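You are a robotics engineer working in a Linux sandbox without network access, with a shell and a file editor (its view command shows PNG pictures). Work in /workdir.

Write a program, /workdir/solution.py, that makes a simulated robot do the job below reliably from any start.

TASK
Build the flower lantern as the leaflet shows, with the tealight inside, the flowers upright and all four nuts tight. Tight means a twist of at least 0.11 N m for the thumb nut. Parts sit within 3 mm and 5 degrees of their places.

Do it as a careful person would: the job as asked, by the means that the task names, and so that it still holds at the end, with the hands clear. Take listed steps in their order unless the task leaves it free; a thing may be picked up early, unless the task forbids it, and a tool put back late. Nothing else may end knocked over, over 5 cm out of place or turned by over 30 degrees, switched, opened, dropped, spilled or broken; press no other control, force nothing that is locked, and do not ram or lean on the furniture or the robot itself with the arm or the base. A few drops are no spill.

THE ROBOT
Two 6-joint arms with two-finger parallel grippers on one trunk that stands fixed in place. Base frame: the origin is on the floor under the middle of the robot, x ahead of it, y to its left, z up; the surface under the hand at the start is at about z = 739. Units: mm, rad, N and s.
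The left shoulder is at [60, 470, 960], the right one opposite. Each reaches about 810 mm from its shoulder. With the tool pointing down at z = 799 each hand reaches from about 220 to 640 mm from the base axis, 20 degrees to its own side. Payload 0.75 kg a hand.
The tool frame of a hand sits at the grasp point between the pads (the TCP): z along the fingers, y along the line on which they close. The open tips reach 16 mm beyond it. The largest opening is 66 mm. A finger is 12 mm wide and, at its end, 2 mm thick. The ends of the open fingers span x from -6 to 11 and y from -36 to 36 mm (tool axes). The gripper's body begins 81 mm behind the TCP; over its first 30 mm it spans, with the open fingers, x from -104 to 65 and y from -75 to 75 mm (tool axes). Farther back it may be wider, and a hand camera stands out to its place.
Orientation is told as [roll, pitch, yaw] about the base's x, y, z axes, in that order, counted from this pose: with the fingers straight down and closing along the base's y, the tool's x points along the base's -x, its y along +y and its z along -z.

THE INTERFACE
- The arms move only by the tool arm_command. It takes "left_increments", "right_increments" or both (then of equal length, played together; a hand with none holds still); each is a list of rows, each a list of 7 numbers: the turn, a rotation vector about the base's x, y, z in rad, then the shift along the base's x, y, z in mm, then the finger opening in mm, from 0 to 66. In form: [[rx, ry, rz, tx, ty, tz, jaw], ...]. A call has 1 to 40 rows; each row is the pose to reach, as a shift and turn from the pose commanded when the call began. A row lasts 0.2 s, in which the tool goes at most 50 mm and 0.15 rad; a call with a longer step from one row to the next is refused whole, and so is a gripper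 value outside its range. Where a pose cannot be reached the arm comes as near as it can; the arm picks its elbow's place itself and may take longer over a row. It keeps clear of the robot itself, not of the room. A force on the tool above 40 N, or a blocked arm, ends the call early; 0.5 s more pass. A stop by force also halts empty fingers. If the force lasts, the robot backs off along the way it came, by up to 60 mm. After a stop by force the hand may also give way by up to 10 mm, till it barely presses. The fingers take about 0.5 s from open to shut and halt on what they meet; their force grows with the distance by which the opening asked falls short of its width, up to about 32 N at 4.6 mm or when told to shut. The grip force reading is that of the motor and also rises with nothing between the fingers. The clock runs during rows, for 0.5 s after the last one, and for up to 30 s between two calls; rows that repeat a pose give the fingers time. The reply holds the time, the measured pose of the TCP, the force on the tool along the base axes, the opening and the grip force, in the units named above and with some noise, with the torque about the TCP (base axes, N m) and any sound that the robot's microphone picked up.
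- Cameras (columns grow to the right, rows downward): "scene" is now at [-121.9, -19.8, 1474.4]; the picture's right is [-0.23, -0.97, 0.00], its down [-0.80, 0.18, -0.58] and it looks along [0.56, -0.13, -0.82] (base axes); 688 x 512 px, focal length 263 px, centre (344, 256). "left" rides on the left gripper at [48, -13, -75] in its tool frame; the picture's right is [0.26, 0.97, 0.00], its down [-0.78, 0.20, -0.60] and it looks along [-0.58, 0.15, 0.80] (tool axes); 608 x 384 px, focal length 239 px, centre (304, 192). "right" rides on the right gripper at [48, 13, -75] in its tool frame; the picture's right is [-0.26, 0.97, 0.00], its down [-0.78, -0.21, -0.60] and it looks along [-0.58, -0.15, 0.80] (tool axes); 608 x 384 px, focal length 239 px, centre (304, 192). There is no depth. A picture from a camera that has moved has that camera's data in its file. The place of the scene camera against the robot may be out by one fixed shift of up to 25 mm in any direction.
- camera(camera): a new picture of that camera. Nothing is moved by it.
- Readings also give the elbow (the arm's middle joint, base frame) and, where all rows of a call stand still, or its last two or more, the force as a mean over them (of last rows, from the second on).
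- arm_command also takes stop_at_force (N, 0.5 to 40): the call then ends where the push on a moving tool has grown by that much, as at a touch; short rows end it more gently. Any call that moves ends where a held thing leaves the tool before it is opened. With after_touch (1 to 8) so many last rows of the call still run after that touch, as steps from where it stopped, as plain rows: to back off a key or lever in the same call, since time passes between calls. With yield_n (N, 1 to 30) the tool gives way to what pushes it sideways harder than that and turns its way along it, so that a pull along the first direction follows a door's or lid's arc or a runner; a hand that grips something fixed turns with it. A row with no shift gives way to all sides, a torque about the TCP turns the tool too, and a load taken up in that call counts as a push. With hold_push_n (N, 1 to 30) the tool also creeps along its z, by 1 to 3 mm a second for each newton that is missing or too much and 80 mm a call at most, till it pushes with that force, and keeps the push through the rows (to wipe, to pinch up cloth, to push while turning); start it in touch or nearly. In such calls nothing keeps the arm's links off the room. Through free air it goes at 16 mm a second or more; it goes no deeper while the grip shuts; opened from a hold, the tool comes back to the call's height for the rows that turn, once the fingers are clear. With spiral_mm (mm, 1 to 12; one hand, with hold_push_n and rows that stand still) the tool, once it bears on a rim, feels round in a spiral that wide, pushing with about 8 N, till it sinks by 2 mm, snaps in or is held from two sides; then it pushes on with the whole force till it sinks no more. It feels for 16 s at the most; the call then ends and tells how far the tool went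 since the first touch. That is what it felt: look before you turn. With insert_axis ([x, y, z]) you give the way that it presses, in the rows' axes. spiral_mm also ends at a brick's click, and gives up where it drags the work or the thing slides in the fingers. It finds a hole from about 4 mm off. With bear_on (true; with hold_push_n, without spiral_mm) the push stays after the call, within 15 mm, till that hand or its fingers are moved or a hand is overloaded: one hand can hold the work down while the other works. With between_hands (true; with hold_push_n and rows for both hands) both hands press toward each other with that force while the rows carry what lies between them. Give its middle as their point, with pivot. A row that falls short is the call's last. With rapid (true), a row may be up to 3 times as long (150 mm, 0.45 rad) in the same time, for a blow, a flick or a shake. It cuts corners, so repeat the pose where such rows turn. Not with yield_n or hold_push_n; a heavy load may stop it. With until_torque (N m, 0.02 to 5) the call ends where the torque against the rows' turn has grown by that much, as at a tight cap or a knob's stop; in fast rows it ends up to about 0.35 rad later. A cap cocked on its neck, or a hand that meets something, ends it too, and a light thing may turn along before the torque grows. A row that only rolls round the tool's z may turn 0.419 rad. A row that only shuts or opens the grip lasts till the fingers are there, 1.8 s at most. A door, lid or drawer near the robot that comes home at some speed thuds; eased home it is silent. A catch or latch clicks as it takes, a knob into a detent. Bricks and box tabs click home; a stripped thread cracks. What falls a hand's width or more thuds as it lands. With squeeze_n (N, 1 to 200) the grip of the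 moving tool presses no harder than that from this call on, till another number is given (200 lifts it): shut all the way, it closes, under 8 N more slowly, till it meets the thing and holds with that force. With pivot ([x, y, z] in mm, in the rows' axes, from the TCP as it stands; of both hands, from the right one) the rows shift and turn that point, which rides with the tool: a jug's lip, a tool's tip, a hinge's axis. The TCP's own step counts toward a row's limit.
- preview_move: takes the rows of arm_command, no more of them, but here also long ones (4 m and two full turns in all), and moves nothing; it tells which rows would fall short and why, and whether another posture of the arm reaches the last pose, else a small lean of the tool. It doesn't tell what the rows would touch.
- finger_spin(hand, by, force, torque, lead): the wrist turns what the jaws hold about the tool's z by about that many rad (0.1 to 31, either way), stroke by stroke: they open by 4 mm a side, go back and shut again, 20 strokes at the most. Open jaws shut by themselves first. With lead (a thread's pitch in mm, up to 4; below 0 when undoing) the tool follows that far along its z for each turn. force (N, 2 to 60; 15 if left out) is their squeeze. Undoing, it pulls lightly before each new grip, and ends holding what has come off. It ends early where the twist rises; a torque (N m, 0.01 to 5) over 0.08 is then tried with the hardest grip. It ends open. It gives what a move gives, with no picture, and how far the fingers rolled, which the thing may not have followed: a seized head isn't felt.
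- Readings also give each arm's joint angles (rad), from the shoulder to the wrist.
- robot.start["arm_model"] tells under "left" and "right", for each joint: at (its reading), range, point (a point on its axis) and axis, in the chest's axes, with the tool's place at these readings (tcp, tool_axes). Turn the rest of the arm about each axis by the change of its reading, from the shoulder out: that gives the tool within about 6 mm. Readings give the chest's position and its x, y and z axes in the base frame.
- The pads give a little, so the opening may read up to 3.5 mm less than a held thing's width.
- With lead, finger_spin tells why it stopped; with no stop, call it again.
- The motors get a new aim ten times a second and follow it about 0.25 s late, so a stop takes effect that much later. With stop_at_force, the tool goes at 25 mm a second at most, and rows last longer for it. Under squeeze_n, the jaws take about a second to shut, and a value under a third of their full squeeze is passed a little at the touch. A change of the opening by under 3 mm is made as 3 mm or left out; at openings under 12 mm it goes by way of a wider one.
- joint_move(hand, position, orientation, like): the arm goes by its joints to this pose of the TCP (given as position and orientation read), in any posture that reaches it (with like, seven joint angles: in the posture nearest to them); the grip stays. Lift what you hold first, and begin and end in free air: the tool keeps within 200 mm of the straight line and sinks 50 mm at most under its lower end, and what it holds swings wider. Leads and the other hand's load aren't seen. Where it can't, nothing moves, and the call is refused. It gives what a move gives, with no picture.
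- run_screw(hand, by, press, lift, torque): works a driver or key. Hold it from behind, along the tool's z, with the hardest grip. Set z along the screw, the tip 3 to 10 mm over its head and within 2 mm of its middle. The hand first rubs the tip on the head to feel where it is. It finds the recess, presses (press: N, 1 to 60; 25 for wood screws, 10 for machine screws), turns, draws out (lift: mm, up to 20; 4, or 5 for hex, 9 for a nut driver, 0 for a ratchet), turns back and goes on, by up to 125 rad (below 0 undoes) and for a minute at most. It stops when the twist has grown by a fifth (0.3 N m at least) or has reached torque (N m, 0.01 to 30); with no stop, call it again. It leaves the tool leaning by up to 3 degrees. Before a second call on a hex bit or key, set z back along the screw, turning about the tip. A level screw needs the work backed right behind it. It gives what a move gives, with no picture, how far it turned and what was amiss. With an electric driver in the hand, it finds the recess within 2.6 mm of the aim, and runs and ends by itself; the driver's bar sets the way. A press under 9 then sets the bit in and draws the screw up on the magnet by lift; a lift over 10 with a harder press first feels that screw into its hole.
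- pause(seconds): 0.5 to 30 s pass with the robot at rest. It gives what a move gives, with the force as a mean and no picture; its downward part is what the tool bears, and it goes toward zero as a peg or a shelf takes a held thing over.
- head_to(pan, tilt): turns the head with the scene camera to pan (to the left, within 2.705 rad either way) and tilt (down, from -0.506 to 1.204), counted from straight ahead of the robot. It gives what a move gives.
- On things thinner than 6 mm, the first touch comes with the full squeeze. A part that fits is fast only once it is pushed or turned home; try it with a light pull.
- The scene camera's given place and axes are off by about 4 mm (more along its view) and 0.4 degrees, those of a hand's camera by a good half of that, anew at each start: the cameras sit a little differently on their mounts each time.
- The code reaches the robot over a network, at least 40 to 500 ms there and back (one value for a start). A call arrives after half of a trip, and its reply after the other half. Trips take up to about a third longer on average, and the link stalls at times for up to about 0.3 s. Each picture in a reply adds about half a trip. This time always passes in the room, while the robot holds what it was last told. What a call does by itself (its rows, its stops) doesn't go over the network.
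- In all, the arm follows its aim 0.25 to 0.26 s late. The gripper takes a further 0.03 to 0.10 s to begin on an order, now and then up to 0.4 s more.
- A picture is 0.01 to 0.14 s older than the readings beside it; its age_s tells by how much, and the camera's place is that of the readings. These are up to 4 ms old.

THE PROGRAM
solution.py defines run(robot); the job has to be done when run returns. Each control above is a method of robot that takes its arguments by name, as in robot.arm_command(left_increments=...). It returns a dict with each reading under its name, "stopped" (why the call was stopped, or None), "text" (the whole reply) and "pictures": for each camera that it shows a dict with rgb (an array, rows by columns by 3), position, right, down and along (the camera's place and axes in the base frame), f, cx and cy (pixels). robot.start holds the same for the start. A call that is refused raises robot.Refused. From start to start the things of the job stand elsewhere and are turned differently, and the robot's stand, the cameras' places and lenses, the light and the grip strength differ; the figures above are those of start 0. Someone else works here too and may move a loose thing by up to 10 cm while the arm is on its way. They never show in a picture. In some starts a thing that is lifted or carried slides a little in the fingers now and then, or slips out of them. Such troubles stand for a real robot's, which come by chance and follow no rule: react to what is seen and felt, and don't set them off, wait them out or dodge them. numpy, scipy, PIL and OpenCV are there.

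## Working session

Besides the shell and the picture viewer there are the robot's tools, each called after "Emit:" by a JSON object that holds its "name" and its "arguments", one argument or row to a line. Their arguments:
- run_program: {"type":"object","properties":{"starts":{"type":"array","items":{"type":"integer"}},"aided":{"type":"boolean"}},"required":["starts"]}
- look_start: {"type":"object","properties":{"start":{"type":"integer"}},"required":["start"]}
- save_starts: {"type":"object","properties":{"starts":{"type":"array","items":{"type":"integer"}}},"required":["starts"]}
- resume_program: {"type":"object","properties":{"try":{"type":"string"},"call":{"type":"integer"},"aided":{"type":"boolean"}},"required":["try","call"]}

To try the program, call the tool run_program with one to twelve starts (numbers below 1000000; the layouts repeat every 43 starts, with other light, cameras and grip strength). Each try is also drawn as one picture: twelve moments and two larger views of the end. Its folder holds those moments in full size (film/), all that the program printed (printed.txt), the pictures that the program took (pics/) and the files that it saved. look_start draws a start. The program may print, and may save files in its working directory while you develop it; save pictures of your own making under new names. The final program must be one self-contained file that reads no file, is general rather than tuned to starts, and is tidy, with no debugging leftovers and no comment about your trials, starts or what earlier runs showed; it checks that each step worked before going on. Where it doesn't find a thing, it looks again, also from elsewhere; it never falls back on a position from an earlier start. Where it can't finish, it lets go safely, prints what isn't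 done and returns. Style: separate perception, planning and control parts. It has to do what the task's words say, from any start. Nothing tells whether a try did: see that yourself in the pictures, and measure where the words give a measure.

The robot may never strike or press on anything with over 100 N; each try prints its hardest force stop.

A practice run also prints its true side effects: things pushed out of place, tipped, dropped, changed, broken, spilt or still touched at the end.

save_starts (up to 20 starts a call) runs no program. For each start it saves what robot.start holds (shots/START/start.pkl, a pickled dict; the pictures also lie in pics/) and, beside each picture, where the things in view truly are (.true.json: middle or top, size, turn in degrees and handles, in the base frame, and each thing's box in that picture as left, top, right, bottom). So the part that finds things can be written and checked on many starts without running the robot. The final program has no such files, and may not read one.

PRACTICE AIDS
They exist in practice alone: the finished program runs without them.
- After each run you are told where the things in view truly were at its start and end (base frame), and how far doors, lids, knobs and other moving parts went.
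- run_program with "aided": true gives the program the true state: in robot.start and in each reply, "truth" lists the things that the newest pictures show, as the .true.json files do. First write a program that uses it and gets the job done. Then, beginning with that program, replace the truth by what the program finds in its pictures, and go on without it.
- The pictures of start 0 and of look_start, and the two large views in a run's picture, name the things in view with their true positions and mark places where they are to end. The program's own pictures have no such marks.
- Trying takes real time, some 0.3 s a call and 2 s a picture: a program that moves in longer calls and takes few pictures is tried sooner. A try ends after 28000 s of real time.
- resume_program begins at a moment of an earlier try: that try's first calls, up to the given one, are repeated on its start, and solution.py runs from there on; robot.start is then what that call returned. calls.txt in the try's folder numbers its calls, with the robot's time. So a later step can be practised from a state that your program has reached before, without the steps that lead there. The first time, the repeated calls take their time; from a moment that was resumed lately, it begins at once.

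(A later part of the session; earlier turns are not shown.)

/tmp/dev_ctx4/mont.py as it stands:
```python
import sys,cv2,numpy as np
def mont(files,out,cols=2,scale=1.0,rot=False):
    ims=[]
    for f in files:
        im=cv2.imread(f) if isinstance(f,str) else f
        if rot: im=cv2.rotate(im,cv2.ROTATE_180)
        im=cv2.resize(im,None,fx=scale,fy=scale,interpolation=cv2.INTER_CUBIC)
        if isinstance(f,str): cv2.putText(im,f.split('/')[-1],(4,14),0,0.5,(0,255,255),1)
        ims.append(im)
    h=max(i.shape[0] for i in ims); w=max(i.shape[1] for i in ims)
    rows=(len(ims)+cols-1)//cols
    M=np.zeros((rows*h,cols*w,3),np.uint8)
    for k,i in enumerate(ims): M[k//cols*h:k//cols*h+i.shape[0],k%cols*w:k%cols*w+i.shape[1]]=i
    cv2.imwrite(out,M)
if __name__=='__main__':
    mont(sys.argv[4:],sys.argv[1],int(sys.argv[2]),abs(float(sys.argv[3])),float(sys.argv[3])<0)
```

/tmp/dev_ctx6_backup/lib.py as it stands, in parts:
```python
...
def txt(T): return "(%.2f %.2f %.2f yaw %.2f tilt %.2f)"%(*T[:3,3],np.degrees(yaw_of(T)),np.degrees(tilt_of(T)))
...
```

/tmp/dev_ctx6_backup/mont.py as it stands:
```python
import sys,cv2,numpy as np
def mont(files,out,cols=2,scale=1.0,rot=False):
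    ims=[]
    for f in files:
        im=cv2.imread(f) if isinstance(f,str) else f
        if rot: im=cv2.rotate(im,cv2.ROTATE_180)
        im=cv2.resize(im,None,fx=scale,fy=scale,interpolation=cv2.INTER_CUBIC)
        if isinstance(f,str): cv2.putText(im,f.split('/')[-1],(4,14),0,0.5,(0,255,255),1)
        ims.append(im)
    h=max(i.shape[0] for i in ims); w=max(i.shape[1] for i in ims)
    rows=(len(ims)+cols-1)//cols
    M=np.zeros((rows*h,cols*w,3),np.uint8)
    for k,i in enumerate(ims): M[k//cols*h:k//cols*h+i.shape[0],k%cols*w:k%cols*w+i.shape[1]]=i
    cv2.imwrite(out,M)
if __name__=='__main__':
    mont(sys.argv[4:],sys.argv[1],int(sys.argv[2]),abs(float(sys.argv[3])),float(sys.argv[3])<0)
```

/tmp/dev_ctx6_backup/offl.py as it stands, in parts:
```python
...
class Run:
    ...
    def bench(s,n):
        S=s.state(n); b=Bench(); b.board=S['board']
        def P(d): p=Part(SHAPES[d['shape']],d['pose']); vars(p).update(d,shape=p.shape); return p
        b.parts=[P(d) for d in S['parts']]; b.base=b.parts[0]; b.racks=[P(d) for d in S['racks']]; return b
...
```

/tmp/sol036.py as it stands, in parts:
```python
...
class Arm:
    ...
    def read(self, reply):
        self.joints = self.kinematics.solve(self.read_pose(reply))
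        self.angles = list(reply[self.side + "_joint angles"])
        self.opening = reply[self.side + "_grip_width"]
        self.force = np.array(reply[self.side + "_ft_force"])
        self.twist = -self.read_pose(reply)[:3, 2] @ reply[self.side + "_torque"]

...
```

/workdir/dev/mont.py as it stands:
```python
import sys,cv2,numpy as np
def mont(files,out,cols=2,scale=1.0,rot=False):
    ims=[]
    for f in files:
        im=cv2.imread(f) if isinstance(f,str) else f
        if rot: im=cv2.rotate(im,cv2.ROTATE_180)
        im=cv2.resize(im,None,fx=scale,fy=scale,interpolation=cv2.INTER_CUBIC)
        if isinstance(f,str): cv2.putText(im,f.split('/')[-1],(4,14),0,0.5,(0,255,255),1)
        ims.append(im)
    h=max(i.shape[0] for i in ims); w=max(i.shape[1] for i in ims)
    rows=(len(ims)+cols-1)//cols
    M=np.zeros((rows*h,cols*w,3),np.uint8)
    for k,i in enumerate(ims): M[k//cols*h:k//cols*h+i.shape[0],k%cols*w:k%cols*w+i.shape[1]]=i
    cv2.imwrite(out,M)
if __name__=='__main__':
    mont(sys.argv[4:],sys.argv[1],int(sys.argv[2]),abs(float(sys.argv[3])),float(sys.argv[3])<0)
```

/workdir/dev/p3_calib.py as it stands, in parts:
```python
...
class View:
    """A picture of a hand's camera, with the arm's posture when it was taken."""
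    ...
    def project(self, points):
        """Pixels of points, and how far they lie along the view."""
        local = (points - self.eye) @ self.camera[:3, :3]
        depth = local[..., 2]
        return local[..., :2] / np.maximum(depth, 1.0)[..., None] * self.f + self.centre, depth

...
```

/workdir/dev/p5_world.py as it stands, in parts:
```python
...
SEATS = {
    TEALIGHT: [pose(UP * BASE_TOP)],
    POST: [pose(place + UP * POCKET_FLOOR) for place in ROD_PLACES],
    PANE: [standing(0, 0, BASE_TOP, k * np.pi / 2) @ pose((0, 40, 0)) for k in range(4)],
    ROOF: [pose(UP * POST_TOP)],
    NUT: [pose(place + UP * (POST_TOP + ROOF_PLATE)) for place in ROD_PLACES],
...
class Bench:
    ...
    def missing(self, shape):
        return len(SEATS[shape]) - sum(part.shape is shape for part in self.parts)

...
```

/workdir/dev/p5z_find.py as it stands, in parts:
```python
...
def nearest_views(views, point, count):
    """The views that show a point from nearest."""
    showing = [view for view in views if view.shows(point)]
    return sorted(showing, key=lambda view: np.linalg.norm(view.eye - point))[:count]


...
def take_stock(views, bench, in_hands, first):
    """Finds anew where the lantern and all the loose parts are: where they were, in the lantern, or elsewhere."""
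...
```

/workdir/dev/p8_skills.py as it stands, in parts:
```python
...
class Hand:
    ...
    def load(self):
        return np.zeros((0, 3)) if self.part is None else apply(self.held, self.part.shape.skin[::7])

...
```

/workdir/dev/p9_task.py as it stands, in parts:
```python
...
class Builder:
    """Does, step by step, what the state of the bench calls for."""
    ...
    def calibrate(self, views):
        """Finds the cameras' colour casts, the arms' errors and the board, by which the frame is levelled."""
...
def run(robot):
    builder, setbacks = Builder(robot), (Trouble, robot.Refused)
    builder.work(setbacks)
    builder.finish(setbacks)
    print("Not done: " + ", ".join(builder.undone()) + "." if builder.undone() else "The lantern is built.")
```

```bash
cd /workdir && cat dev/offl.py | head -60; ls runs/040_start309/pics | sed -n 1,12p; cat runs/040_start309/pics/$(ls runs/040_start309/pics | grep json | sed -n 6p); cat dev/p5z_find.py
```

```text
# offline access to a dev run: state, views
exec(open('/workdir/dev/lib.py').read())
import json,re
SHAPES={s.name:s for s in (BASE,POST,ROOF,NUT,TEALIGHT,PANE,RACK,BOARD)}
class Run:
    def __init__(s,run):
        s.dir='/workdir/runs/'+run; s.calls=pickle.load(open(s.dir+'/calls.pkl','rb')); s.states=sorted(int(f[:4]) for f in os.listdir(s.dir+'/state'))
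        S=s.state(s.states[0]); s.K={}
        for k,a in S['arms'].items(): K=s.K[k]=Kinematics((60,470*SIDES[k],960),a['mount']); K.errors,K.stand=a['errors'],a['stand']; K.balance=a['balance']
        s.pics={int(os.path.basename(f).split('_')[0]):f for f in glob.glob(s.dir+'/pics/*.json') if 'true' not in f and 'scene' not in f}
        s.cams=[int(l.split()[0]) for l in open(s.dir+'/calls.txt') if l.split()[-1]=='camera']
        s.pics=sorted((json.load(open(f)).get('time_s',int(os.path.basename(f).split('_')[0])),os.path.getmtime(f),f) for f in glob.glob(s.dir+'/pics/*.json') if 'true' not in f and not os.path.basename(f).startswith('000_'))
        s.cams=s.cams[len(s.cams)-len(s.pics):]; s.byc=dict(zip(s.cams,[p[2] for p in s.pics]))
    def state(s,n): return pickle.load(open(s.dir+'/state/%04d.pkl'%max(k for k in s.states if k<=n),'rb'))
    def bench(s,n):
        S=s.state(n); b=Bench(); b.board=S['board']
        def P(d): p=Part(SHAPES[d['shape']],d['pose']); vars(p).update(d,shape=p.shape); return p
        b.parts=[P(d) for d in S['parts']]; b.base=b.parts[0]; b.racks=[P(d) for d in S['racks']]; return b
    def view(s,n):
        f=s.byc[n]; side='left' if 'left' in os.path.basename(f) else 'right'
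        p=json.load(open(f)); p['rgb']=cv2.imread(f[:-4]+'png')[...,::-1].copy()
        r=[c for c in s.calls if c[0]<n]; v=View(p,side,s.K[side],r[-1][3][side+'_grip_width'] if r else 66); v.balance=s.K[side].balance; v.n=n; return v
    def views(s,a,b): return [s.view(n) for n in s.cams if a<=n<=b]
def crop(v,c,r=45,size=400,text=None):
    p,d=v.project(np.array(c,float)); rp=r*v.f/d; s=size/2/rp; M=np.array([[s,0,size/2-p[0]*s],[0,s,size/2-p[1]*s]])
    im=cv2.warpAffine(v.rgb[...,::-1].copy(),M,(size,size),flags=cv2.INTER_CUBIC); im=((im/255.)**0.6*255).astype(np.uint8)
    cv2.putText(im,text or str(v.n),(4,16),0,0.55,(0,255,255),2); return im
000_left.json
000_left.png
000_right.json
000_right.png
000_scene.json
000_scene.png
012_left.json
012_left.png
014_left.json
014_left.png
016_left.json
016_left.png
{"position": [395.1, 292.6, 1048.8], "right": [-0.7585, 0.6475, 0.074], "down": [0.5086, 0.5171, 0.6884], "along": [0.4075, 0.5598, -0.7215], "f": 239.1, "cx": 304.0, "cy": 192.0, "age_s": 0.119}

# ======================================================================================
# Perception: finding the board and the parts
# ======================================================================================

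def white_balance(views):
    """The gains that make the pale, nearly grey things in one camera's views neutral."""
    pixels = np.vstack([view.rgb[::4, ::4][view.free[::4, ::4] > 0] for view in views]).astype(np.float32)
    pixels = pixels[(pixels.min(1) > 90) & (pixels.max(1) < 250)]
    gains = np.ones(3, np.float32)
    for allowed in (0.25, 0.12, 0.08):
        tints = np.diff(np.log(pixels * gains), axis=1)
        pale = np.median(pixels[np.linalg.norm(tints, axis=1) < allowed], 0)
        gains = 188 / pale
    return gains


class Votes:
    """How far the views agree that each point of a grid has each colour."""

    def __init__(self, views, low, high, step):
        self.step = step
        self.points = np.mgrid[tuple(slice(a, b, step) for a, b in zip(low, high))].transpose(3, 1, 2, 0).astype(np.float32)
        self.shares = np.zeros((len(COLOURS), *self.points.shape[:3]), np.float32)
        weights = np.full(self.points.shape[:3], 0.3, np.float32)
        for view in views:
            colours = view.colours
            for level, points in enumerate(self.points):
                pixels, depth = view.project(points)
                weight = sample(view.free, pixels, cv2.INTER_NEAREST) * (depth > 60) * np.clip(300 / depth.clip(1), 0, 1.5) ** 2
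                weights[level] += weight
                for shares, colour in zip(self.shares, colours[:-1]):
                    shares[level] += weight * sample(colour, pixels) / 255
        self.shares /= weights

    def match(self, shape, axes, foot):
        """For each place of the grid's plan, how well the shape fits there with these axes and
        with its origin at the height foot."""
        middle = axes @ shape.middle
        half = int(shape.bound / self.step) + 3
        plan = np.mgrid[-half:half + 1, -half:half + 1, 0:1][..., 0].transpose(1, 2, 0) * self.step
        inner, outer = np.zeros((2, *self.points.shape[1:3]))
        counts = np.full(2, 1e-6)
        for shares, height in zip(self.shares[COLOURS.index(shape.colour)], self.points[:, 0, 0, 2]):
            if abs(height - foot - middle[2]) < shape.bound + 10:
                local = (plan + middle * [1, 1, 0] + UP * (height - foot)) @ axes
                outside = np.min([outside_by(planes, local) for planes in shape.solids], 0)
                for k, (total, mask) in enumerate(((inner, outside < 0.4), (outer, (outside > 5) & (outside < 11) & (height > foot)))):
                    if mask.any():
                        total += cv2.filter2D(shares, -1, mask.astype(np.float32), borderType=cv2.BORDER_CONSTANT)
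                        counts[k] += mask.sum()
        return inner / counts[0] - 0.8 * outer / counts[1]

    def forget(self, part):
        """Takes out the votes that a known part accounts for."""
        near = np.linalg.norm(self.points - part.middle, axis=-1) < part.shape.bound + 14
        local = apply(inverse(part.pose), self.points[near])
        if part.shape is BASE:  # with all the space under the roof
            local[:, 2] -= local[:, 2].clip(max=POST_TOP - BASE_TOP)
        margin = 12 if part.shape is NUT else 8 if part.shape is BASE else 5
        near[near] = np.min([outside_by(planes, local) for planes in part.shape.solids], 0) < margin
        self.shares[:, near] = 0

    def candidates(self, shape, attitudes, count):
        """The best (score, pose) of the shape over the (axes, foot) given, no two at one place."""
        scores = np.array([self.match(shape, axes, foot) for axes, foot in attitudes])
        best, found = scores.max(0), []
        for _ in range(count):
            i, j = np.unravel_index(best.argmax(), best.shape)
            axes, foot = attitudes[scores[:, i, j].argmax()]
            place = self.points[0, i, j]
            found.append((best[i, j], pose([*(place - axes @ shape.middle)[:2], foot], axes)))
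            best[np.linalg.norm(self.points[0] - place, axis=-1) < max(15, 0.7 * shape.radius)] = -1
        return found


def find_board(views):
    """The pose of the middle of the board's top."""
    votes = Votes(views, (100, -600, TABLE + 5), (800, 600, TABLE + 6), 5.0)
    guess = votes.candidates(BOARD, [(rot_z(yaw), TABLE) for yaw in np.arange(-0.3, 0.31, 0.03)], 1)[0][1]
    fit = fit_shape(BOARD, guess, spread_of([6, 6, 3], [0.01, 0.01, 0.02]), views)
    if fit.support < 0.3:
        raise Trouble("the board was not found")
    return fit.pose @ pose(UP * BOARD_SIZE[2])


FLAME = Shape("flame", "flame", 2.0, 0).drum(3.5, 12).finish()
FLAME_FOOT = TEALIGHT_HEIGHT + 3


def resting(shape, axes, ground):
    """The height of the origin of a shape that lies on the ground with these axes."""
    return ground - (shape.skin @ axes[2]).min()


def flat_guesses(shape, votes, bench, count, fallen):
    """Likely poses of a part with flat sides, in lists of one: standing or, a post, fallen."""
    step = 10 / shape.bound
    turns = [rot_z(yaw) for yaw in np.arange(0, 2 * np.pi / shape.turns, 0.4 if shape is POST else step)]
    attitudes = [(axes, bench.level) for axes in turns]
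    if fallen and shape is not PANE:
        turns += [rot_z(yaw) @ rot_x(np.pi / 2) for yaw in np.arange(0, np.pi, step) if shape is POST]
        attitudes = [(axes, resting(shape, axes, ground)) for axes in turns for ground in (bench.level, bench.level - BOARD_SIZE[2])]
    return [(score, [T]) for score, T in votes.candidates(shape, attitudes, count)]


def round_guesses(shape, votes, bench, count):
    """Lists of likely poses of a nut or the tealight: upright, tipped over the board's edge, or on its side."""
    mark, anchor = (NUT, NUT.middle) if shape is NUT else (FLAME, FLAME.middle + UP * FLAME_FOOT)
    feet = [*(bench.level + anchor[2] - mark.middle[2] - np.arange(0, 13 if shape is NUT else 25, 3)),
            *(roof.pose[2, 3] + ROOF_PLATE + 4 for roof in bench.built(ROOF))]
    guesses = []
    for score, T in votes.candidates(mark, [(np.eye(3), foot) for foot in feet], count):
        point = apply(T, mark.middle)
        turns = [np.eye(3)]
        if bench.beyond_edge(point) > -shape.radius:
            turns += [rot(lean * np.cross(UP, bench.outward(point))) for lean in (0.3, 0.55, 0.8)]
        turns += [rot(np.pi / 2 * out) for out in ring_directions(12)[:6 if shape is NUT else 12]]
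        guesses.append((score, [pose(point - axes @ anchor, axes) for axes in turns]))
    return guesses


def nearest_views(views, point, count):
    """The views that show a point from nearest."""
    showing = [view for view in views if view.shows(point)]
    return sorted(showing, key=lambda view: np.linalg.norm(view.eye - point))[:count]


def fit_loose(shape, poses, views, bench):
    """The best fit of a loose part, from some poses at one place."""
    near, best = nearest_views(views, apply(poses[0], shape.middle), 6), Fit(poses[0])
    for T in poses:
        lean = 0.03 if shape is PANE else 0.004 if shape.turns and tilt_of(T) < 0.1 else 0.1
        spread = spread_of([2.5, 2.5, 0.7 if shape.turns else 2], [lean, lean, 0.2 if shape is POST else 0.08])
        fit = fit_shape(shape, T, carried(spread, T[:3, 3] - apply(T, shape.middle)), near, bench.others())
        if shape is PANE and fit.support > 0.45:
            fit = max(fit, fit_racked(fit.pose, 2.0, near, bench.others()), key=lambda fit: fit.support)
        if fit.seen > 150 and fit.support > best.support + 0.02:
            best = fit
        if best.support > (0.75 if shape is NUT else 0.6) and tilt_of(best.pose) < 0.15 and bench.beyond_edge(best.pose[:3, 3]) < -3:
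            break
    return best


def accept(shape, fit, bench, least):
    """Adds a fitted part to the bench if it is well supported, rests on something and is a new one."""
    part = Part(shape, fit.pose)
    log("  ", shape.name, "0.00", txt(fit.pose @ pose(shape.middle)), "%.2f %d" % (fit.support, fit.seen))
    if (fit.support > least and bench.missing(shape) and bench.bears(part)
            and all(np.linalg.norm(part.middle - other.middle) > 16 for other in bench.parts)):
        bench.parts.append(part)


def find_parts(shape, views, votes, bench, fallen):
    """Adds to the bench the missing parts of a shape that the views show."""
    count, doubtful = bench.missing(shape) + 4, []
    for score, poses in flat_guesses(shape, votes, bench, count, fallen) if shape.turns else round_guesses(shape, votes, bench, count):
        if bench.missing(shape) and score > 0.1:
            doubtful.append(fit_loose(shape, poses, views, bench))
            accept(shape, doubtful[-1], bench, 0.72)
    for fit in sorted(doubtful, key=lambda fit: -fit.support) if bench.missing(shape) else ():
        on_leaflet = shape.turns and bench.beyond_edge(fit.pose[:3, 3]) > 25  # where its drawings pass for parts
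        accept(shape, fit, bench, 0.65 if on_leaflet else 0.45 if shape is NUT else 0.48)


def swung(T, pivot, most):
    """T, and T turned ever farther about an upright axis through the pivot."""
    angles = sorted(0.12 * np.arange(-int(most / 0.12), int(most / 0.12) + 1), key=abs)
    return [standing(*pivot, angle) @ pose(-np.array(pivot)) @ T for angle in angles]


def fit_lantern(guesses, spread, views, bench, *ignored):
    """The best fit of the base with what is built on it; the first good one ends the search."""
    best, others, riders = Fit(None), bench.others(*bench.lantern(), *ignored), bench.riders()
    for T in guesses:
        near = views if len(views) < 3 else nearest_views(views, apply(T, BASE.middle), 5)
        fit = fit_shape(BASE, levelled(T), spread, near, others, riders=riders)
        log("   lantern", txt(fit.pose), mm(difference(fit.pose, bench.base.pose)), "%.2f %d" % (fit.support, fit.seen))
        if best.pose is None or fit.support > best.support + 0.02:
            best = fit
        if best.support > (0.58 if bench.built(ROOF) else 0.68):
            break
    return best


def find_lantern(views, votes, bench):
    """Finds the base, with what is built on it, where it was or else anywhere."""
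    last = bench.base.pose
    mark, height = (ROOF, POST_TOP) if bench.built(ROOF) else (BASE, 0)
    attitudes = [(rot_z(yaw), bench.level + height) for yaw in np.arange(0, np.pi / 2, 0.1)]
    guesses = [raised(T, -height) @ turn for _, T in votes.candidates(mark, attitudes, 2)
               for turn in sorted(symmetries(BASE), key=lambda turn: abs(wrap(yaw_of(T @ turn) - yaw_of(last))))]
    symmetric = all(len(bench.built(shape)) in (0, len(SEATS[shape])) for shape in SEATS)
    best = fit_lantern([last, *guesses[::4 if symmetric else 1]], spread_of([4, 4, 0.7], [0.003, 0.003, 0.08]), views, bench)
    if best.support < 0.42:
        raise Trouble("the lantern's base was not found")
    bench.move_base(best.pose)


def look_at_seat(shape, seat, views, bench, others, least, slack):
    """The part that the views show at or just over a seat, or None. Its seat is set if it seems less than slack over it."""
    best, lean = Fit(None), 0.04 if shape is TEALIGHT else 0.01
    near = views if len(views) < 3 else nearest_views(views, bench.seat_pose(shape, seat)[:3, 3], 6)
    for height in (0, 5):
        guess = raised(bench.seat_pose(shape, seat), height)
        fit = fit_shape(shape, guess, spread_of([0.7, 0.7, 2], [lean, lean, 0.1 if shape is POST else 0.01]), near, others)
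        if fit.support > best.support + 0.05:
            best = fit
    if best.support < least:
        return None
    part, off = Part(shape, best.pose), difference(best.pose, bench.seat_pose(shape, seat))
    log("   at seat", shape.name, seat, mm(off), "%.2f %d" % (best.support, best.seen))
    if shape is NUT and off[2] < ENTRY[NUT] or off[2] < slack and tilt_of(best.pose) < 0.03 * slack:
        part.seat, part.pose = seat, raised(bench.seat_pose(shape, seat), off[2] * (shape is NUT))
    return part


def take_stock(views, bench, in_hands, first):
    """Finds anew where the lantern and all the loose parts are: where they were, in the lantern, or elsewhere."""
    middle = bench.board[:3, 3]
    votes = Votes(views, middle - [200, 420, 9], middle + [240, 420, 150 if bench.built(ROOF) else 90], 4.0)
    known = [part for part in bench.loose() if part not in (bench.base, *in_hands)]
    bench.parts = [part for part in bench.lantern() if part.shape is not NUT or part.tight] + in_hands
    find_lantern(views, votes, bench)
    nuts = bench.built(NUT)
    if any(look_at_seat(NUT, nut.seat, views, bench, bench.others(nut), 0.3, 0) is None for nut in nuts):
        bench.parts = [part for part in bench.parts if part not in nuts]  # the lantern has swung round
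    for part in known:
        accept(part.shape, fit_loose(part.shape, [part.pose], views, bench), bench, 0.66)
    shape = bench.due()
    for seat in bench.open_seats(shape) if shape and not first else ():
        if bench.missing(shape):
            bench.parts += filter(None, [look_at_seat(shape, seat, views, bench, bench.others(), 0.4 if shape is NUT else 0.6, 2.8)])
    for shape in (ROOF, POST, PANE, NUT, TEALIGHT):
        if bench.missing(shape):
            for part in bench.parts:
                votes.forget(part)
            find_parts(shape, views, votes, bench, fallen=not first)
    for pane in bench.loose(PANE) if first else ():
        if all(np.linalg.norm(pane.middle - rack.middle) > 50 for rack in bench.racks):
            bench.racks.append(Part(RACK, standing(*pane.pose[:2, 3], bench.level, yaw_of(pane.pose))))
```

```bash
cd /workdir && cat dev/lib.py; grep -n "class View" -A75 dev/p*.py | cut -d- -f3- | head -100; grep -n "class Arm" -A45 dev/p7_arm.py; grep -n "def look" -A14 dev/p7_arm.py dev/p8_skills.py; grep -n "def survey" -A28 dev/p8_skills.py
```

```text
# dev helper: exec all parts
import glob,sys,os,pickle,time
sys.path.insert(0,'/workdir/dev')
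for _f in sorted(glob.glob('/workdir/dev/p[0-9]*.py')): exec(compile(open(_f).read(),_f,'exec'))
from mont import mont
np.set_printoptions(precision=2,suppress=True,linewidth=200)
class Thing:
    def __init__(s,shape,T): s.shape=shape; s.pose=T
def show(view,shape,T,others=(),held=False,size=450,r=None,gamma=0.7,more=(),riders=()):
    px=group_edges([Part(shape,np.eye(4)),*riders],T,view,others,held)[0]
    W=view.tool@T if held else T
    if len(px): c=(px.min(0)+px.max(0))/2; r=r or (px.max(0)-px.min(0)).max()/2+12
    else: c=view.project(W[:3,3])[0]; r=r or 80
    s=size/2/r; M=np.array([[s,0,size/2-c[0]*s],[0,s,size/2-c[1]*s]])
    im=cv2.warpAffine(view.rgb[...,::-1].copy(),M,(size,size),flags=cv2.INTER_CUBIC); im=((im/255.)**gamma*255).astype(np.uint8)
    for pts,col in [(px,(0,255,0))]+[(expected_edges(a,b,view,(),h)[0],(255,255,0)) for a,b,h in more]:
        for p in pts: cv2.circle(im,tuple(int(round(a*16)) for a in (p-c)*s+size/2),14,col,-1,cv2.LINE_AA,4)
    return im
def txt(T): return "(%.2f %.2f %.2f yaw %.2f tilt %.2f)"%(*T[:3,3],np.degrees(yaw_of(T)),np.degrees(tilt_of(T)))
def classpic(v):
    c=v.colours.astype(np.float32)/255; pal=np.array([[0,60,160],[255,80,255],[0,255,255],[255,255,255],[90,130,110]],np.float32)
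    im=np.clip(np.tensordot(c[[0,1,3,4,5]].transpose(1,2,0),pal,1),0,255); im[v.free==0]*=0.4; return im.astype(np.uint8)
def mm(d): return (d*[1,1,1,1e3,1e3,1e3]).round(2)
log=print
dev/p3_calib.py:12:class View:
    """A picture of a hand's camera, with the arm's posture when it was taken."""

    def __init__(self, picture, side, kinematics, opening):
        self.rgb = np.asarray(picture["rgb"], np.uint8)
        self.f = picture["f"]
        self.centre = np.array([picture["cx"], picture["cy"]]) - 0.5
        self.side, self.kinematics, self.opening = side, kinematics, opening
        self.joints = kinematics.solve(camera_pose(picture) @ inverse(kinematics.mount))
        self.balance = np.ones(3)
        self.locate()

    def locate(self):
        self.tool = self.kinematics.true_tool(self.joints)
        self.camera = self.tool @ self.kinematics.camera_in_tool()
        self.eye = self.camera[:3, 3]

    def moved_to(self, tool):
        """The view's geometry with the tool at another pose."""
        view = copy.copy(self)
        view.free, view.tool, view.camera = self.free, tool, tool @ self.kinematics.camera_in_tool()
        view.eye = view.camera[:3, 3]
        return view

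    def project(self, points):
        """Pixels of points, and how far they lie along the view."""
        local = (points - self.eye) @ self.camera[:3, :3]
        depth = local[..., 2]
        return local[..., :2] / np.maximum(depth, 1.0)[..., None] * self.f + self.centre, depth

    def shows(self, point):
        pixel, depth = self.project(point)
        return depth > 40 and sample(self.free, pixel[None, None], cv2.INTER_NEAREST)[0, 0] > 0

    def rays(self, pixels):
        flat = (np.asarray(pixels, float) - self.centre) / self.f
        return unit(np.concatenate([flat, np.ones(flat.shape[:-1] + (1,))], -1) @ self.camera[:3, :3].T)

    def uncovered(self, *loads, margin=5):
        """The pixels that the hand's own fingers and loads, points in its frame, leave free."""
        mask = np.ones(self.rgb.shape[:2], np.uint8)
        for points in (finger_corners(self.opening, -1), finger_corners(self.opening, 1), *loads):
            pixels, depth = self.project(apply(self.tool, points))
            cv2.fillConvexPoly(mask, cv2.convexHull(pixels[depth > 8].round().astype(np.int32)), 0)
        return cv2.erode(mask, np.ones((2 * margin + 1,) * 2), borderValue=0)

    def tints(self):
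        """Logarithms of red over green and of green over blue, and the brightness."""
        r, g, b = (cv2.GaussianBlur(self.rgb, (0, 0), 0.6).astype(np.float32) * self.balance + 4).transpose(2, 0, 1)
        return np.log(r / g), np.log(g / b), (r + g + b) / 3

    def colours(self):
        """How well each pixel fits each of COLOURS, from 0 to 255."""
        warm, yellow, bright = self.tints()
        red = warm - 0.55 * yellow
        above = lambda value, level, soft: np.clip(0.5 + (value - level) / soft, 0, 1)
        white = above(-np.hypot(warm, yellow), -0.2, 0.1) * above(bright, 70, 40)
        amid_white = cv2.morphologyEx(white, cv2.MORPH_CLOSE, cv2.getStructuringElement(cv2.MORPH_ELLIPSE, (17, 17)))
        maps = (above(red, 0.10, 0.08) * above(yellow, 0.03, 0.08) * above(-bright, -175, 30),
                np.maximum(above(red, 0.09, 0.08), above(-yellow, -0.2, 0.1) * above(bright, 190, 30)),
                above(red, 0.10, 0.08),
                np.maximum(above(yellow, 0.80, 0.20), above(yellow, 0.24, 0.10) * above(bright, 212, 20)) * above(-red, 0.04, 0.10),
                white,
                above(-abs(red), -0.09, 0.06) * above(-abs(yellow - 0.47), -0.24, 0.08) * above(bright, 60, 20),
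                above(yellow, 0.35, 0.2) * above(warm, 0.2, 0.1) * amid_white,
                np.ones_like(red))
        return (255 * np.array(maps)).astype(np.uint8)

    def free(self):
        return self.uncovered()


def feature_tracks(views, masks):
    """Points of the room that several views show: lists of (view's index, pixel)."""
7:class Arm:
8-    """Moves a tool to true poses, making up for the sag and the friction of the arm's joints."""
9-
10-    # A joint rests at its command plus its sag, give or take its friction; both grow with the weight's lever.
11-    SAG = np.array([0, 15.5, 7.4, 45, 22, 0]) / 1000
12-    FRICTION = np.array([2.6, 6.2, 6.1, 1.4, 2.9, 3.7]) / 1000
13-    LOAD_FRICTION = np.array([0, 8.6, 0.8, 3, 3.8, 0]) / 1000
14-
15-    def __init__(self, robot, side):
16-        self.robot, self.side = robot, side
17-        mount = inverse(self.read_pose(robot.start)) @ camera_pose(robot.start["pictures"][side])
18-        self.kinematics = Kinematics((60, 470 * SIDES[side], 960), mount)
19-        self.bias = np.zeros(6)    # what the commands need besides, learnt on the way
20-        self.balance = np.ones(3)  # the camera's white balance
21-        self.jaw = FULL_OPENING
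22-        self.read(robot.start)
23-        self.order = self.read_pose(robot.start)  # the commanded pose
24-
25-    def read_pose(self, reply):
26-        return pose(reply[self.side + "_position"], tool_axes(*reply[self.side + "_orientation"]))
27-
28-    def read(self, reply):
29-        self.joints = self.kinematics.solve(self.read_pose(reply))
30-        self.angles = list(reply[self.side + "_joint angles"])
31-        self.opening = reply[self.side + "_grip_width"]
32-        self.force = np.array(reply[self.side + "_ft_force"])
33-        self.twist = -self.read_pose(reply)[:3, 2] @ reply[self.side + "_torque"]
34-
35-    @property
36-    def tool(self):
37-        return self.kinematics.true_tool(self.joints)
38-
39-    @property
40-    def command(self):
41-        return self.kinematics.solve(self.order)
42-
43-    def look(self):
44-        view = View(self.robot.camera(camera=self.side)["pictures"][self.side], self.side, self.kinematics, self.opening)
45-        view.balance = self.balance
46-        return view
47-
48-    def band(self, q):
49-        """The middle and the half width of the commands under which the joints rest at q."""
50-        levers = self.kinematics.weight_arms(q + self.kinematics.errors[:6])
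51-        return q - self.SAG * levers + self.bias, self.FRICTION + self.LOAD_FRICTION * abs(levers)
52-
dev/p7_arm.py:43:    def look(self):
dev/p7_arm.py-44-        view = View(self.robot.camera(camera=self.side)["pictures"][self.side], self.side, self.kinematics, self.opening)
dev/p7_arm.py-45-        view.balance = self.balance
dev/p7_arm.py-46-        return view
dev/p7_arm.py-47-
dev/p7_arm.py-48-    def band(self, q):
dev/p7_arm.py-49-        """The middle and the half width of the commands under which the joints rest at q."""
dev/p7_arm.py-50-        levers = self.kinematics.weight_arms(q + self.kinematics.errors[:6])
dev/p7_arm.py-51-        return q - self.SAG * levers + self.bias, self.FRICTION + self.LOAD_FRICTION * abs(levers)
dev/p7_arm.py-52-
dev/p7_arm.py-53-    def strain(self):
dev/p7_arm.py-54-        """Where each command stands in its band: beyond -1 and 1 the joint pushes against something."""
dev/p7_arm.py-55-        middle, half = self.band(self.joints)
dev/p7_arm.py-56-        return (self.command - middle) / half
dev/p7_arm.py-57-
--
dev/p8_skills.py:52:    def look(self):
dev/p8_skills.py-53-        self.carry()
dev/p8_skills.py-54-        self.view = self.arm.look()
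dev/p8_skills.py-55-        return self.view
dev/p8_skills.py-56-
dev/p8_skills.py-57-    def survey(self, variant):
dev/p8_skills.py-58-        """Views of this hand's half of the bench; each variant looks from somewhat elsewhere."""
dev/p8_skills.py-59-        sign, views = SIDES[self.side], []
dev/p8_skills.py-60-        if self.part is None:
dev/p8_skills.py-61-            self.arm.jaw = FULL_OPENING
dev/p8_skills.py-62-        for x, y, z, roll, pitch, yaw in SURVEY:
dev/p8_skills.py-63-            place = np.array([x, y * sign, z]) + min(variant, 1) * rot_z(2.4 * variant) @ (35, 0, 0)
dev/p8_skills.py-64-            self.travel(self.aloft(pose(place, tool_axes(roll * sign, pitch, yaw * sign + 0.3 * np.sin(variant)))))
dev/p8_skills.py-65-            views.append(self.look())
dev/p8_skills.py-66-            if self.part is not None:
57:    def survey(self, variant):
58-        """Views of this hand's half of the bench; each variant looks from somewhat elsewhere."""
59-        sign, views = SIDES[self.side], []
60-        if self.part is None:
61-            self.arm.jaw = FULL_OPENING
62-        for x, y, z, roll, pitch, yaw in SURVEY:
63-            place = np.array([x, y * sign, z]) + min(variant, 1) * rot_z(2.4 * variant) @ (35, 0, 0)
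64-            self.travel(self.aloft(pose(place, tool_axes(roll * sign, pitch, yaw * sign + 0.3 * np.sin(variant)))))
65-            views.append(self.look())
66-            if self.part is not None:
67-                self.view.free = self.view.uncovered(self.load())
68-        self.park()
69-        return views
70-
71-    def locate(self, part, shift=3.0):
72-        """Corrects, by the last view, the pose of a part that stands on the bench."""
73-        if part is self.bench.base:
74-            return self.locate_lantern(shift)
75-        on_edge = -2 < self.bench.beyond_edge(part.pose[:3, 3]) < part.shape.radius
76-        flat = not on_edge and tilt_of(part.pose) < (0.1 if part.shape.turns or part in self.bench.fallen() else 0.5)
77-        lean = 0.003 if flat else 0.03 if part.shape.turns else 0.05
78-        spread = spread_of([shift, shift, 0.5 if flat else 0.9], [lean, lean, shift / max(part.shape.radius, 40)])
79-        if part.shape is PANE:
80-            fit = fit_racked(part.pose, shift, [self.view], self.bench.others(part))
81-        else:
82-            fit = fit_shape(part.shape, levelled(part.pose) if flat else part.pose, spread, [self.view], self.bench.others(part))
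83-        log("   locate", part.shape.name, txt(fit.pose), mm(difference(fit.pose, part.pose)), "%.2f %d" % (fit.support, fit.seen))
84-        debug(self.view, part.shape, fit.pose, self.bench.others(part), False, (), fit.support)
85-        if fit.seen > 60:
```

Emit:
{"name": "save_starts", "arguments": {
  "starts": [309]
}}

```text
shots/309: start.pkl, pics/000_scene.true.json, pics/000_right.true.json, pics/000_left.true.json
```

```bash
cd /workdir && cat > dev/offf.py <<'E'
# offline replay of the perception of a FINAL-build run (no logs): needs shots/START/start.pkl
exec(open('/workdir/dev/lib.py').read())
import json,re
debug=lambda *a,**k:None
class Rob: pass
class FRun:
    def __init__(s,run):
        s.dir='/workdir/runs/'+run; n=run.split('start')[1]
        r=Rob(); r.start=pickle.load(open('/workdir/shots/%s/start.pkl'%n,'rb')); s.B=Builder(r)
        s.cams=[int(l.split()[0]) for l in open(s.dir+'/calls.txt') if l.split()[-1]=='camera']
        pics=sorted((int(os.path.basename(f).split('_')[0]),os.path.getmtime(f),f) for f in glob.glob(s.dir+'/pics/*.json') if 'true' not in f and not os.path.basename(f).startswith('000_'))
        assert len(pics)==len(s.cams),(len(pics),len(s.cams))
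        s.byc=dict(zip(s.cams,[p[2] for p in pics]))
    def view(s,n,opening=66):
        f=s.byc[n]; side='left' if 'left' in os.path.basename(f) else 'right'; arm=s.B.hands[side].arm
        p=json.load(open(f)); p['rgb']=cv2.imread(f[:-4]+'png')[...,::-1].copy()
        v=View(p,side,arm.kinematics,opening); v.balance=arm.balance; v.n=n; return v
    def views(s,a,b): return [s.view(n) for n in s.cams if a<=n<=b]
def crop(v,c,r=45,size=400,text=None):
    p,d=v.project(np.array(c,float)); rp=r*v.f/d; s=size/2/rp; M=np.array([[s,0,size/2-p[0]*s],[0,s,size/2-p[1]*s]])
    im=cv2.warpAffine(v.rgb[...,::-1].copy(),M,(size,size),flags=cv2.INTER_CUBIC); im=((im/255.)**0.6*255).astype(np.uint8)
    cv2.putText(im,text or str(v.n),(4,16),0,0.55,(0,255,255),2); return im
E
cat > /tmp/a309.py <<'E'
exec(open('/workdir/dev/offf.py').read())
R=FRun('040_start309'); print(R.cams[:70]); B=R.B
V=R.views(0,62); B.calibrate(V); print('board',txt(B.bench.board))
take_stock(V,B.bench,[],True); print({s.name:B.bench.missing(s) for s in SEATS})
V+=R.views(63,116); take_stock(V,B.bench,[],True); print({s.name:B.bench.missing(s) for s in SEATS})
for p in B.bench.parts: print(p.shape.name,txt(p.pose))
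near=nearest_views(V,np.array([381,320,765.]),8)
cv2.imwrite('/tmp/o.png',np.vstack([np.hstack([crop(v,(381,320,765),90,320) for v in near[k:k+4]]) for k in (0,4)]))
E
export OMP_NUM_THREADS=1 OPENBLAS_NUM_THREADS=1; time python3 /tmp/a309.py
```

```text
[10, 12, 14, 16, 18, 20, 22, 24, 26, 28, 30, 32, 34, 37, 39, 41, 43, 45, 47, 49, 51, 53, 55, 57, 59, 61, 64, 66, 68, 70, 72, 74, 76, 78, 80, 82, 84, 86, 88, 91, 93, 95, 97, 99, 101, 103, 105, 107, 109, 111, 113, 115, 118, 128, 130, 132, 138, 141, 147, 149, 151, 153, 155, 157, 162, 164, 169, 171, 173, 179]
board (476.12 85.19 750.26 yaw 0.66 tilt 0.00)
   lantern (452.77 -1.48 749.76 yaw 9.19 tilt 0.08) [  2.77  -1.48  -0.24   0.84  -1.01 160.42] 0.19 6556
   lantern (526.28 87.76 749.17 yaw 0.14 tilt 0.33) [76.28 87.76 -0.83 -1.84 -5.54  2.37] 0.75 7211
   roof 0.00 (499.52 297.72 772.08 yaw 7.43 tilt 0.13) 0.17 5005
   roof 0.00 (510.42 365.94 772.91 yaw 83.44 tilt 0.38) 0.18 5062
   roof 0.00 (580.72 372.65 771.35 yaw 11.96 tilt 0.24) 0.25 4087
   roof 0.00 (575.44 281.72 770.63 yaw 9.26 tilt 0.16) 0.18 4363
   roof 0.00 (380.21 325.85 769.41 yaw 52.91 tilt 0.21) 0.45 3991
   roof 0.00 (380.21 325.85 769.41 yaw 52.91 tilt 0.21) 0.45 3991
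   roof 0.00 (580.72 372.65 771.35 yaw 11.96 tilt 0.24) 0.25 4087
   roof 0.00 (510.42 365.94 772.91 yaw 83.44 tilt 0.38) 0.18 5062
   roof 0.00 (575.44 281.72 770.63 yaw 9.26 tilt 0.16) 0.18 4363
   roof 0.00 (499.52 297.72 772.08 yaw 7.43 tilt 0.13) 0.17 5005
   post 0.00 (499.74 290.32 793.88 yaw 90.47 tilt 0.39) 0.84 2894
   post 0.00 (571.57 289.01 795.54 yaw 73.63 tilt 0.13) 0.70 2344
   post 0.00 (499.06 362.42 794.08 yaw 90.53 tilt 0.44) 0.76 2783
   post 0.00 (573.61 362.28 795.36 yaw 90.95 tilt 0.36) 0.77 2484
   post 0.00 (704.86 -118.00 796.09 yaw 89.60 tilt 0.46) 0.16 2618
   post 0.00 (705.48 -86.76 795.97 yaw 62.73 tilt 0.01) 0.15 2795
   post 0.00 (705.29 -71.07 795.50 yaw 13.65 tilt 0.16) 0.26 2781
   post 0.00 (580.05 363.07 796.05 yaw 4.96 tilt 0.42) 0.47 1323
   post 0.00 (499.74 290.32 793.88 yaw 90.47 tilt 0.39) 0.84 2894
   post 0.00 (573.61 362.28 795.36 yaw 90.95 tilt 0.36) 0.77 2484
   post 0.00 (499.06 362.42 794.08 yaw 90.53 tilt 0.44) 0.76 2783
   post 0.00 (571.57 289.01 795.54 yaw 73.63 tilt 0.13) 0.70 2344
   post 0.00 (580.05 363.07 796.05 yaw 4.96 tilt 0.42) 0.47 1323
   post 0.00 (705.29 -71.07 795.50 yaw 13.65 tilt 0.16) 0.26 2781
   post 0.00 (704.86 -118.00 796.09 yaw 89.60 tilt 0.46) 0.16 2618
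   post 0.00 (705.48 -86.76 795.97 yaw 62.73 tilt 0.01) 0.15 2795
   pane 0.00 (550.15 -202.44 791.45 yaw 0.18 tilt 2.02) 0.85 1346
   pane 0.00 (548.83 -146.18 791.05 yaw 1.07 tilt 2.05) 0.82 2010
   pane 0.00 (703.19 -98.68 793.13 yaw 93.32 tilt 6.56) 0.47 1502
   pane 0.00 (715.01 -113.70 794.42 yaw 89.45 tilt 1.76) 0.52 1234
   pane 0.00 (548.42 -89.97 790.79 yaw 1.08 tilt 2.02) 0.85 2049
   pane 0.00 (547.74 -33.49 791.08 yaw 1.06 tilt 2.11) 0.83 1595
   nut 0.00 (460.38 -137.38 754.95 yaw 0.00 tilt 1.32) 0.93 941
   nut 0.00 (385.19 -226.32 755.09 yaw 0.00 tilt 0.97) 0.86 769
   nut 0.00 (398.47 69.50 753.85 yaw -0.02 tilt 1.97) 0.70 734
   nut 0.00 (634.05 134.15 748.97 yaw -1.26 tilt 49.57) 0.59 775
   nut 0.00 (393.81 82.13 742.88 yaw -0.02 tilt 0.64) 0.34 719
   nut 0.00 (624.14 135.30 759.70 yaw -0.89 tilt 43.71) 0.41 777
   nut 0.00 (466.52 -139.21 745.23 yaw -6.36 tilt 86.53) 0.40 269
   nut 0.00 (460.38 -137.38 754.95 yaw 0.00 tilt 1.32) 0.93 941
   nut 0.00 (385.19 -226.32 755.09 yaw 0.00 tilt 0.97) 0.86 769
   nut 0.00 (398.47 69.50 753.85 yaw -0.02 tilt 1.97) 0.70 734
   nut 0.00 (634.05 134.15 748.97 yaw -1.26 tilt 49.57) 0.59 775
   nut 0.00 (624.14 135.30 759.70 yaw -0.89 tilt 43.71) 0.41 777
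   nut 0.00 (466.52 -139.21 745.23 yaw -6.36 tilt 86.53) 0.40 269
   nut 0.00 (393.81 82.13 742.88 yaw -0.02 tilt 0.64) 0.34 719
   tealight 0.00 (608.74 369.69 759.59 yaw -0.25 tilt 39.66) 0.30 353
   tealight 0.00 (624.86 390.78 743.10 yaw 2.11 tilt 46.60) 0.37 388
   tealight 0.00 (615.18 184.99 767.84 yaw 0.01 tilt 0.56) 0.48 1220
   tealight 0.00 (665.38 369.91 747.58 yaw -0.12 tilt 0.62) 0.09 488
   tealight 0.00 (608.54 280.03 771.97 yaw -0.30 tilt 59.56) 0.26 515
   tealight 0.00 (615.18 184.99 767.84 yaw 0.01 tilt 0.56) 0.48 1220
   tealight 0.00 (624.86 390.78 743.10 yaw 2.11 tilt 46.60) 0.37 388
   tealight 0.00 (608.74 369.69 759.59 yaw -0.25 tilt 39.66) 0.30 353
   tealight 0.00 (608.54 280.03 771.97 yaw -0.30 tilt 59.56) 0.26 515
   tealight 0.00 (665.38 369.91 747.58 yaw -0.12 tilt 0.62) 0.09 488
{'tealight': 0, 'post': 0, 'pane': 0, 'roof': 1, 'nut': 0}
   lantern (526.33 87.17 748.04 yaw 0.31 tilt 0.36) [ 0.06 -0.59 -1.13  1.57 -0.69  3.1 ] 0.76 8108
   post 0.00 (499.62 290.18 794.15 yaw 90.05 tilt 0.34) 0.82 3018
   post 0.00 (499.43 362.93 792.72 yaw 89.82 tilt 0.52) 0.76 2543
   post 0.00 (574.32 363.48 793.09 yaw 92.09 tilt 0.69) 0.76 2795
   post 0.00 (574.49 291.00 794.00 yaw 89.42 tilt 0.08) 0.74 2675
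   pane 0.00 (550.53 -202.45 791.42 yaw 0.51 tilt 2.13) 0.90 1465
   pane 0.00 (549.20 -145.77 790.54 yaw 0.93 tilt 2.06) 0.90 1744
   pane 0.00 (548.40 -89.98 791.96 yaw 0.56 tilt 2.47) 0.90 1659
   pane 0.00 (547.72 -33.82 791.80 yaw 0.49 tilt 2.62) 0.94 1540
   nut 0.00 (460.27 -137.15 755.50 yaw 0.01 tilt 1.74) 0.92 1081
   nut 0.00 (385.21 -226.32 755.31 yaw 0.00 tilt 1.10) 0.92 938
   nut 0.00 (398.77 69.41 752.72 yaw -0.01 tilt 0.69) 0.64 721
   nut 0.00 (633.84 134.18 747.38 yaw -1.49 tilt 55.58) 0.65 744
   tealight 0.00 (615.38 184.94 766.88 yaw 0.01 tilt 0.78) 0.50 1276
   roof 0.00 (600.83 377.50 770.68 yaw 34.21 tilt 0.10) 0.07 2891
   roof 0.00 (380.42 325.71 769.54 yaw 52.85 tilt 0.17) 0.42 4627
   roof 0.00 (698.38 -108.81 770.63 yaw 52.33 tilt 0.09) 0.16 4456
   roof 0.00 (520.59 376.97 771.42 yaw 11.81 tilt 0.07) 0.06 3816
   roof 0.00 (380.42 325.71 769.54 yaw 52.85 tilt 0.17) 0.42 4627
   roof 0.00 (698.38 -108.81 770.63 yaw 52.33 tilt 0.09) 0.16 4456
   roof 0.00 (600.83 377.50 770.68 yaw 34.21 tilt 0.10) 0.07 2891
   roof 0.00 (520.59 376.97 771.42 yaw 11.81 tilt 0.07) 0.06 3816
   nut 0.00 (398.77 69.42 752.73 yaw 0.01 tilt 0.81) 0.64 722
   nut 0.00 (633.85 134.05 747.12 yaw -1.59 tilt 56.16) 0.65 742
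   nut 0.00 (624.05 135.44 760.04 yaw -1.44 tilt 44.15) 0.43 774
   nut 0.00 (633.85 134.05 747.12 yaw -1.59 tilt 56.16) 0.65 742
   nut 0.00 (398.77 69.42 752.73 yaw 0.01 tilt 0.81) 0.64 722
   nut 0.00 (624.05 135.44 760.04 yaw -1.44 tilt 44.15) 0.43 774
   tealight 0.00 (615.38 184.94 766.86 yaw 0.01 tilt 0.77) 0.50 1276
   tealight 0.00 (515.89 378.35 771.53 yaw -1.91 tilt 98.49) 0.34 427
   tealight 0.00 (613.03 136.10 759.99 yaw -0.19 tilt 45.63) 0.33 871
   tealight 0.00 (610.92 369.98 765.88 yaw 0.46 tilt 56.80) 0.35 388
   tealight 0.00 (624.87 367.32 741.79 yaw 0.48 tilt 54.50) 0.36 416
   tealight 0.00 (615.38 184.94 766.86 yaw 0.01 tilt 0.77) 0.50 1276
   tealight 0.00 (624.87 367.32 741.79 yaw 0.48 tilt 54.50) 0.36 416
   tealight 0.00 (610.92 369.98 765.88 yaw 0.46 tilt 56.80) 0.35 388
   tealight 0.00 (515.89 378.35 771.53 yaw -1.91 tilt 98.49) 0.34 427
   tealight 0.00 (613.03 136.10 759.99 yaw -0.19 tilt 45.63) 0.33 871
{'tealight': 0, 'post': 0, 'pane': 0, 'roof': 1, 'nut': 0}
base (526.33 87.17 748.04 yaw 0.31 tilt 0.36)
post (499.89 290.11 748.15 yaw 90.05 tilt 0.34)
post (499.84 363.00 746.73 yaw 89.82 tilt 0.52)
post (574.75 363.83 747.09 yaw 92.09 tilt 0.69)
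post (574.51 291.07 748.00 yaw 89.42 tilt 0.08)
pane (550.71 -200.88 748.95 yaw 0.51 tilt 2.13)
pane (549.00 -144.26 748.07 yaw 0.93 tilt 2.06)
pane (548.78 -88.19 749.50 yaw 0.56 tilt 2.47)
pane (548.06 -31.91 749.34 yaw 0.49 tilt 2.62)
nut (460.15 -137.02 749.75 yaw 0.01 tilt 1.74)
nut (385.11 -226.28 749.56 yaw 0.00 tilt 1.10)
nut (629.15 134.89 743.92 yaw -1.59 tilt 56.16)
nut (398.77 69.50 746.98 yaw 0.01 tilt 0.81)
tealight (615.53 184.83 749.61 yaw 0.01 tilt 0.77)
real	0m45.730s
user	0m45.639s
sys	0m0.460s
```

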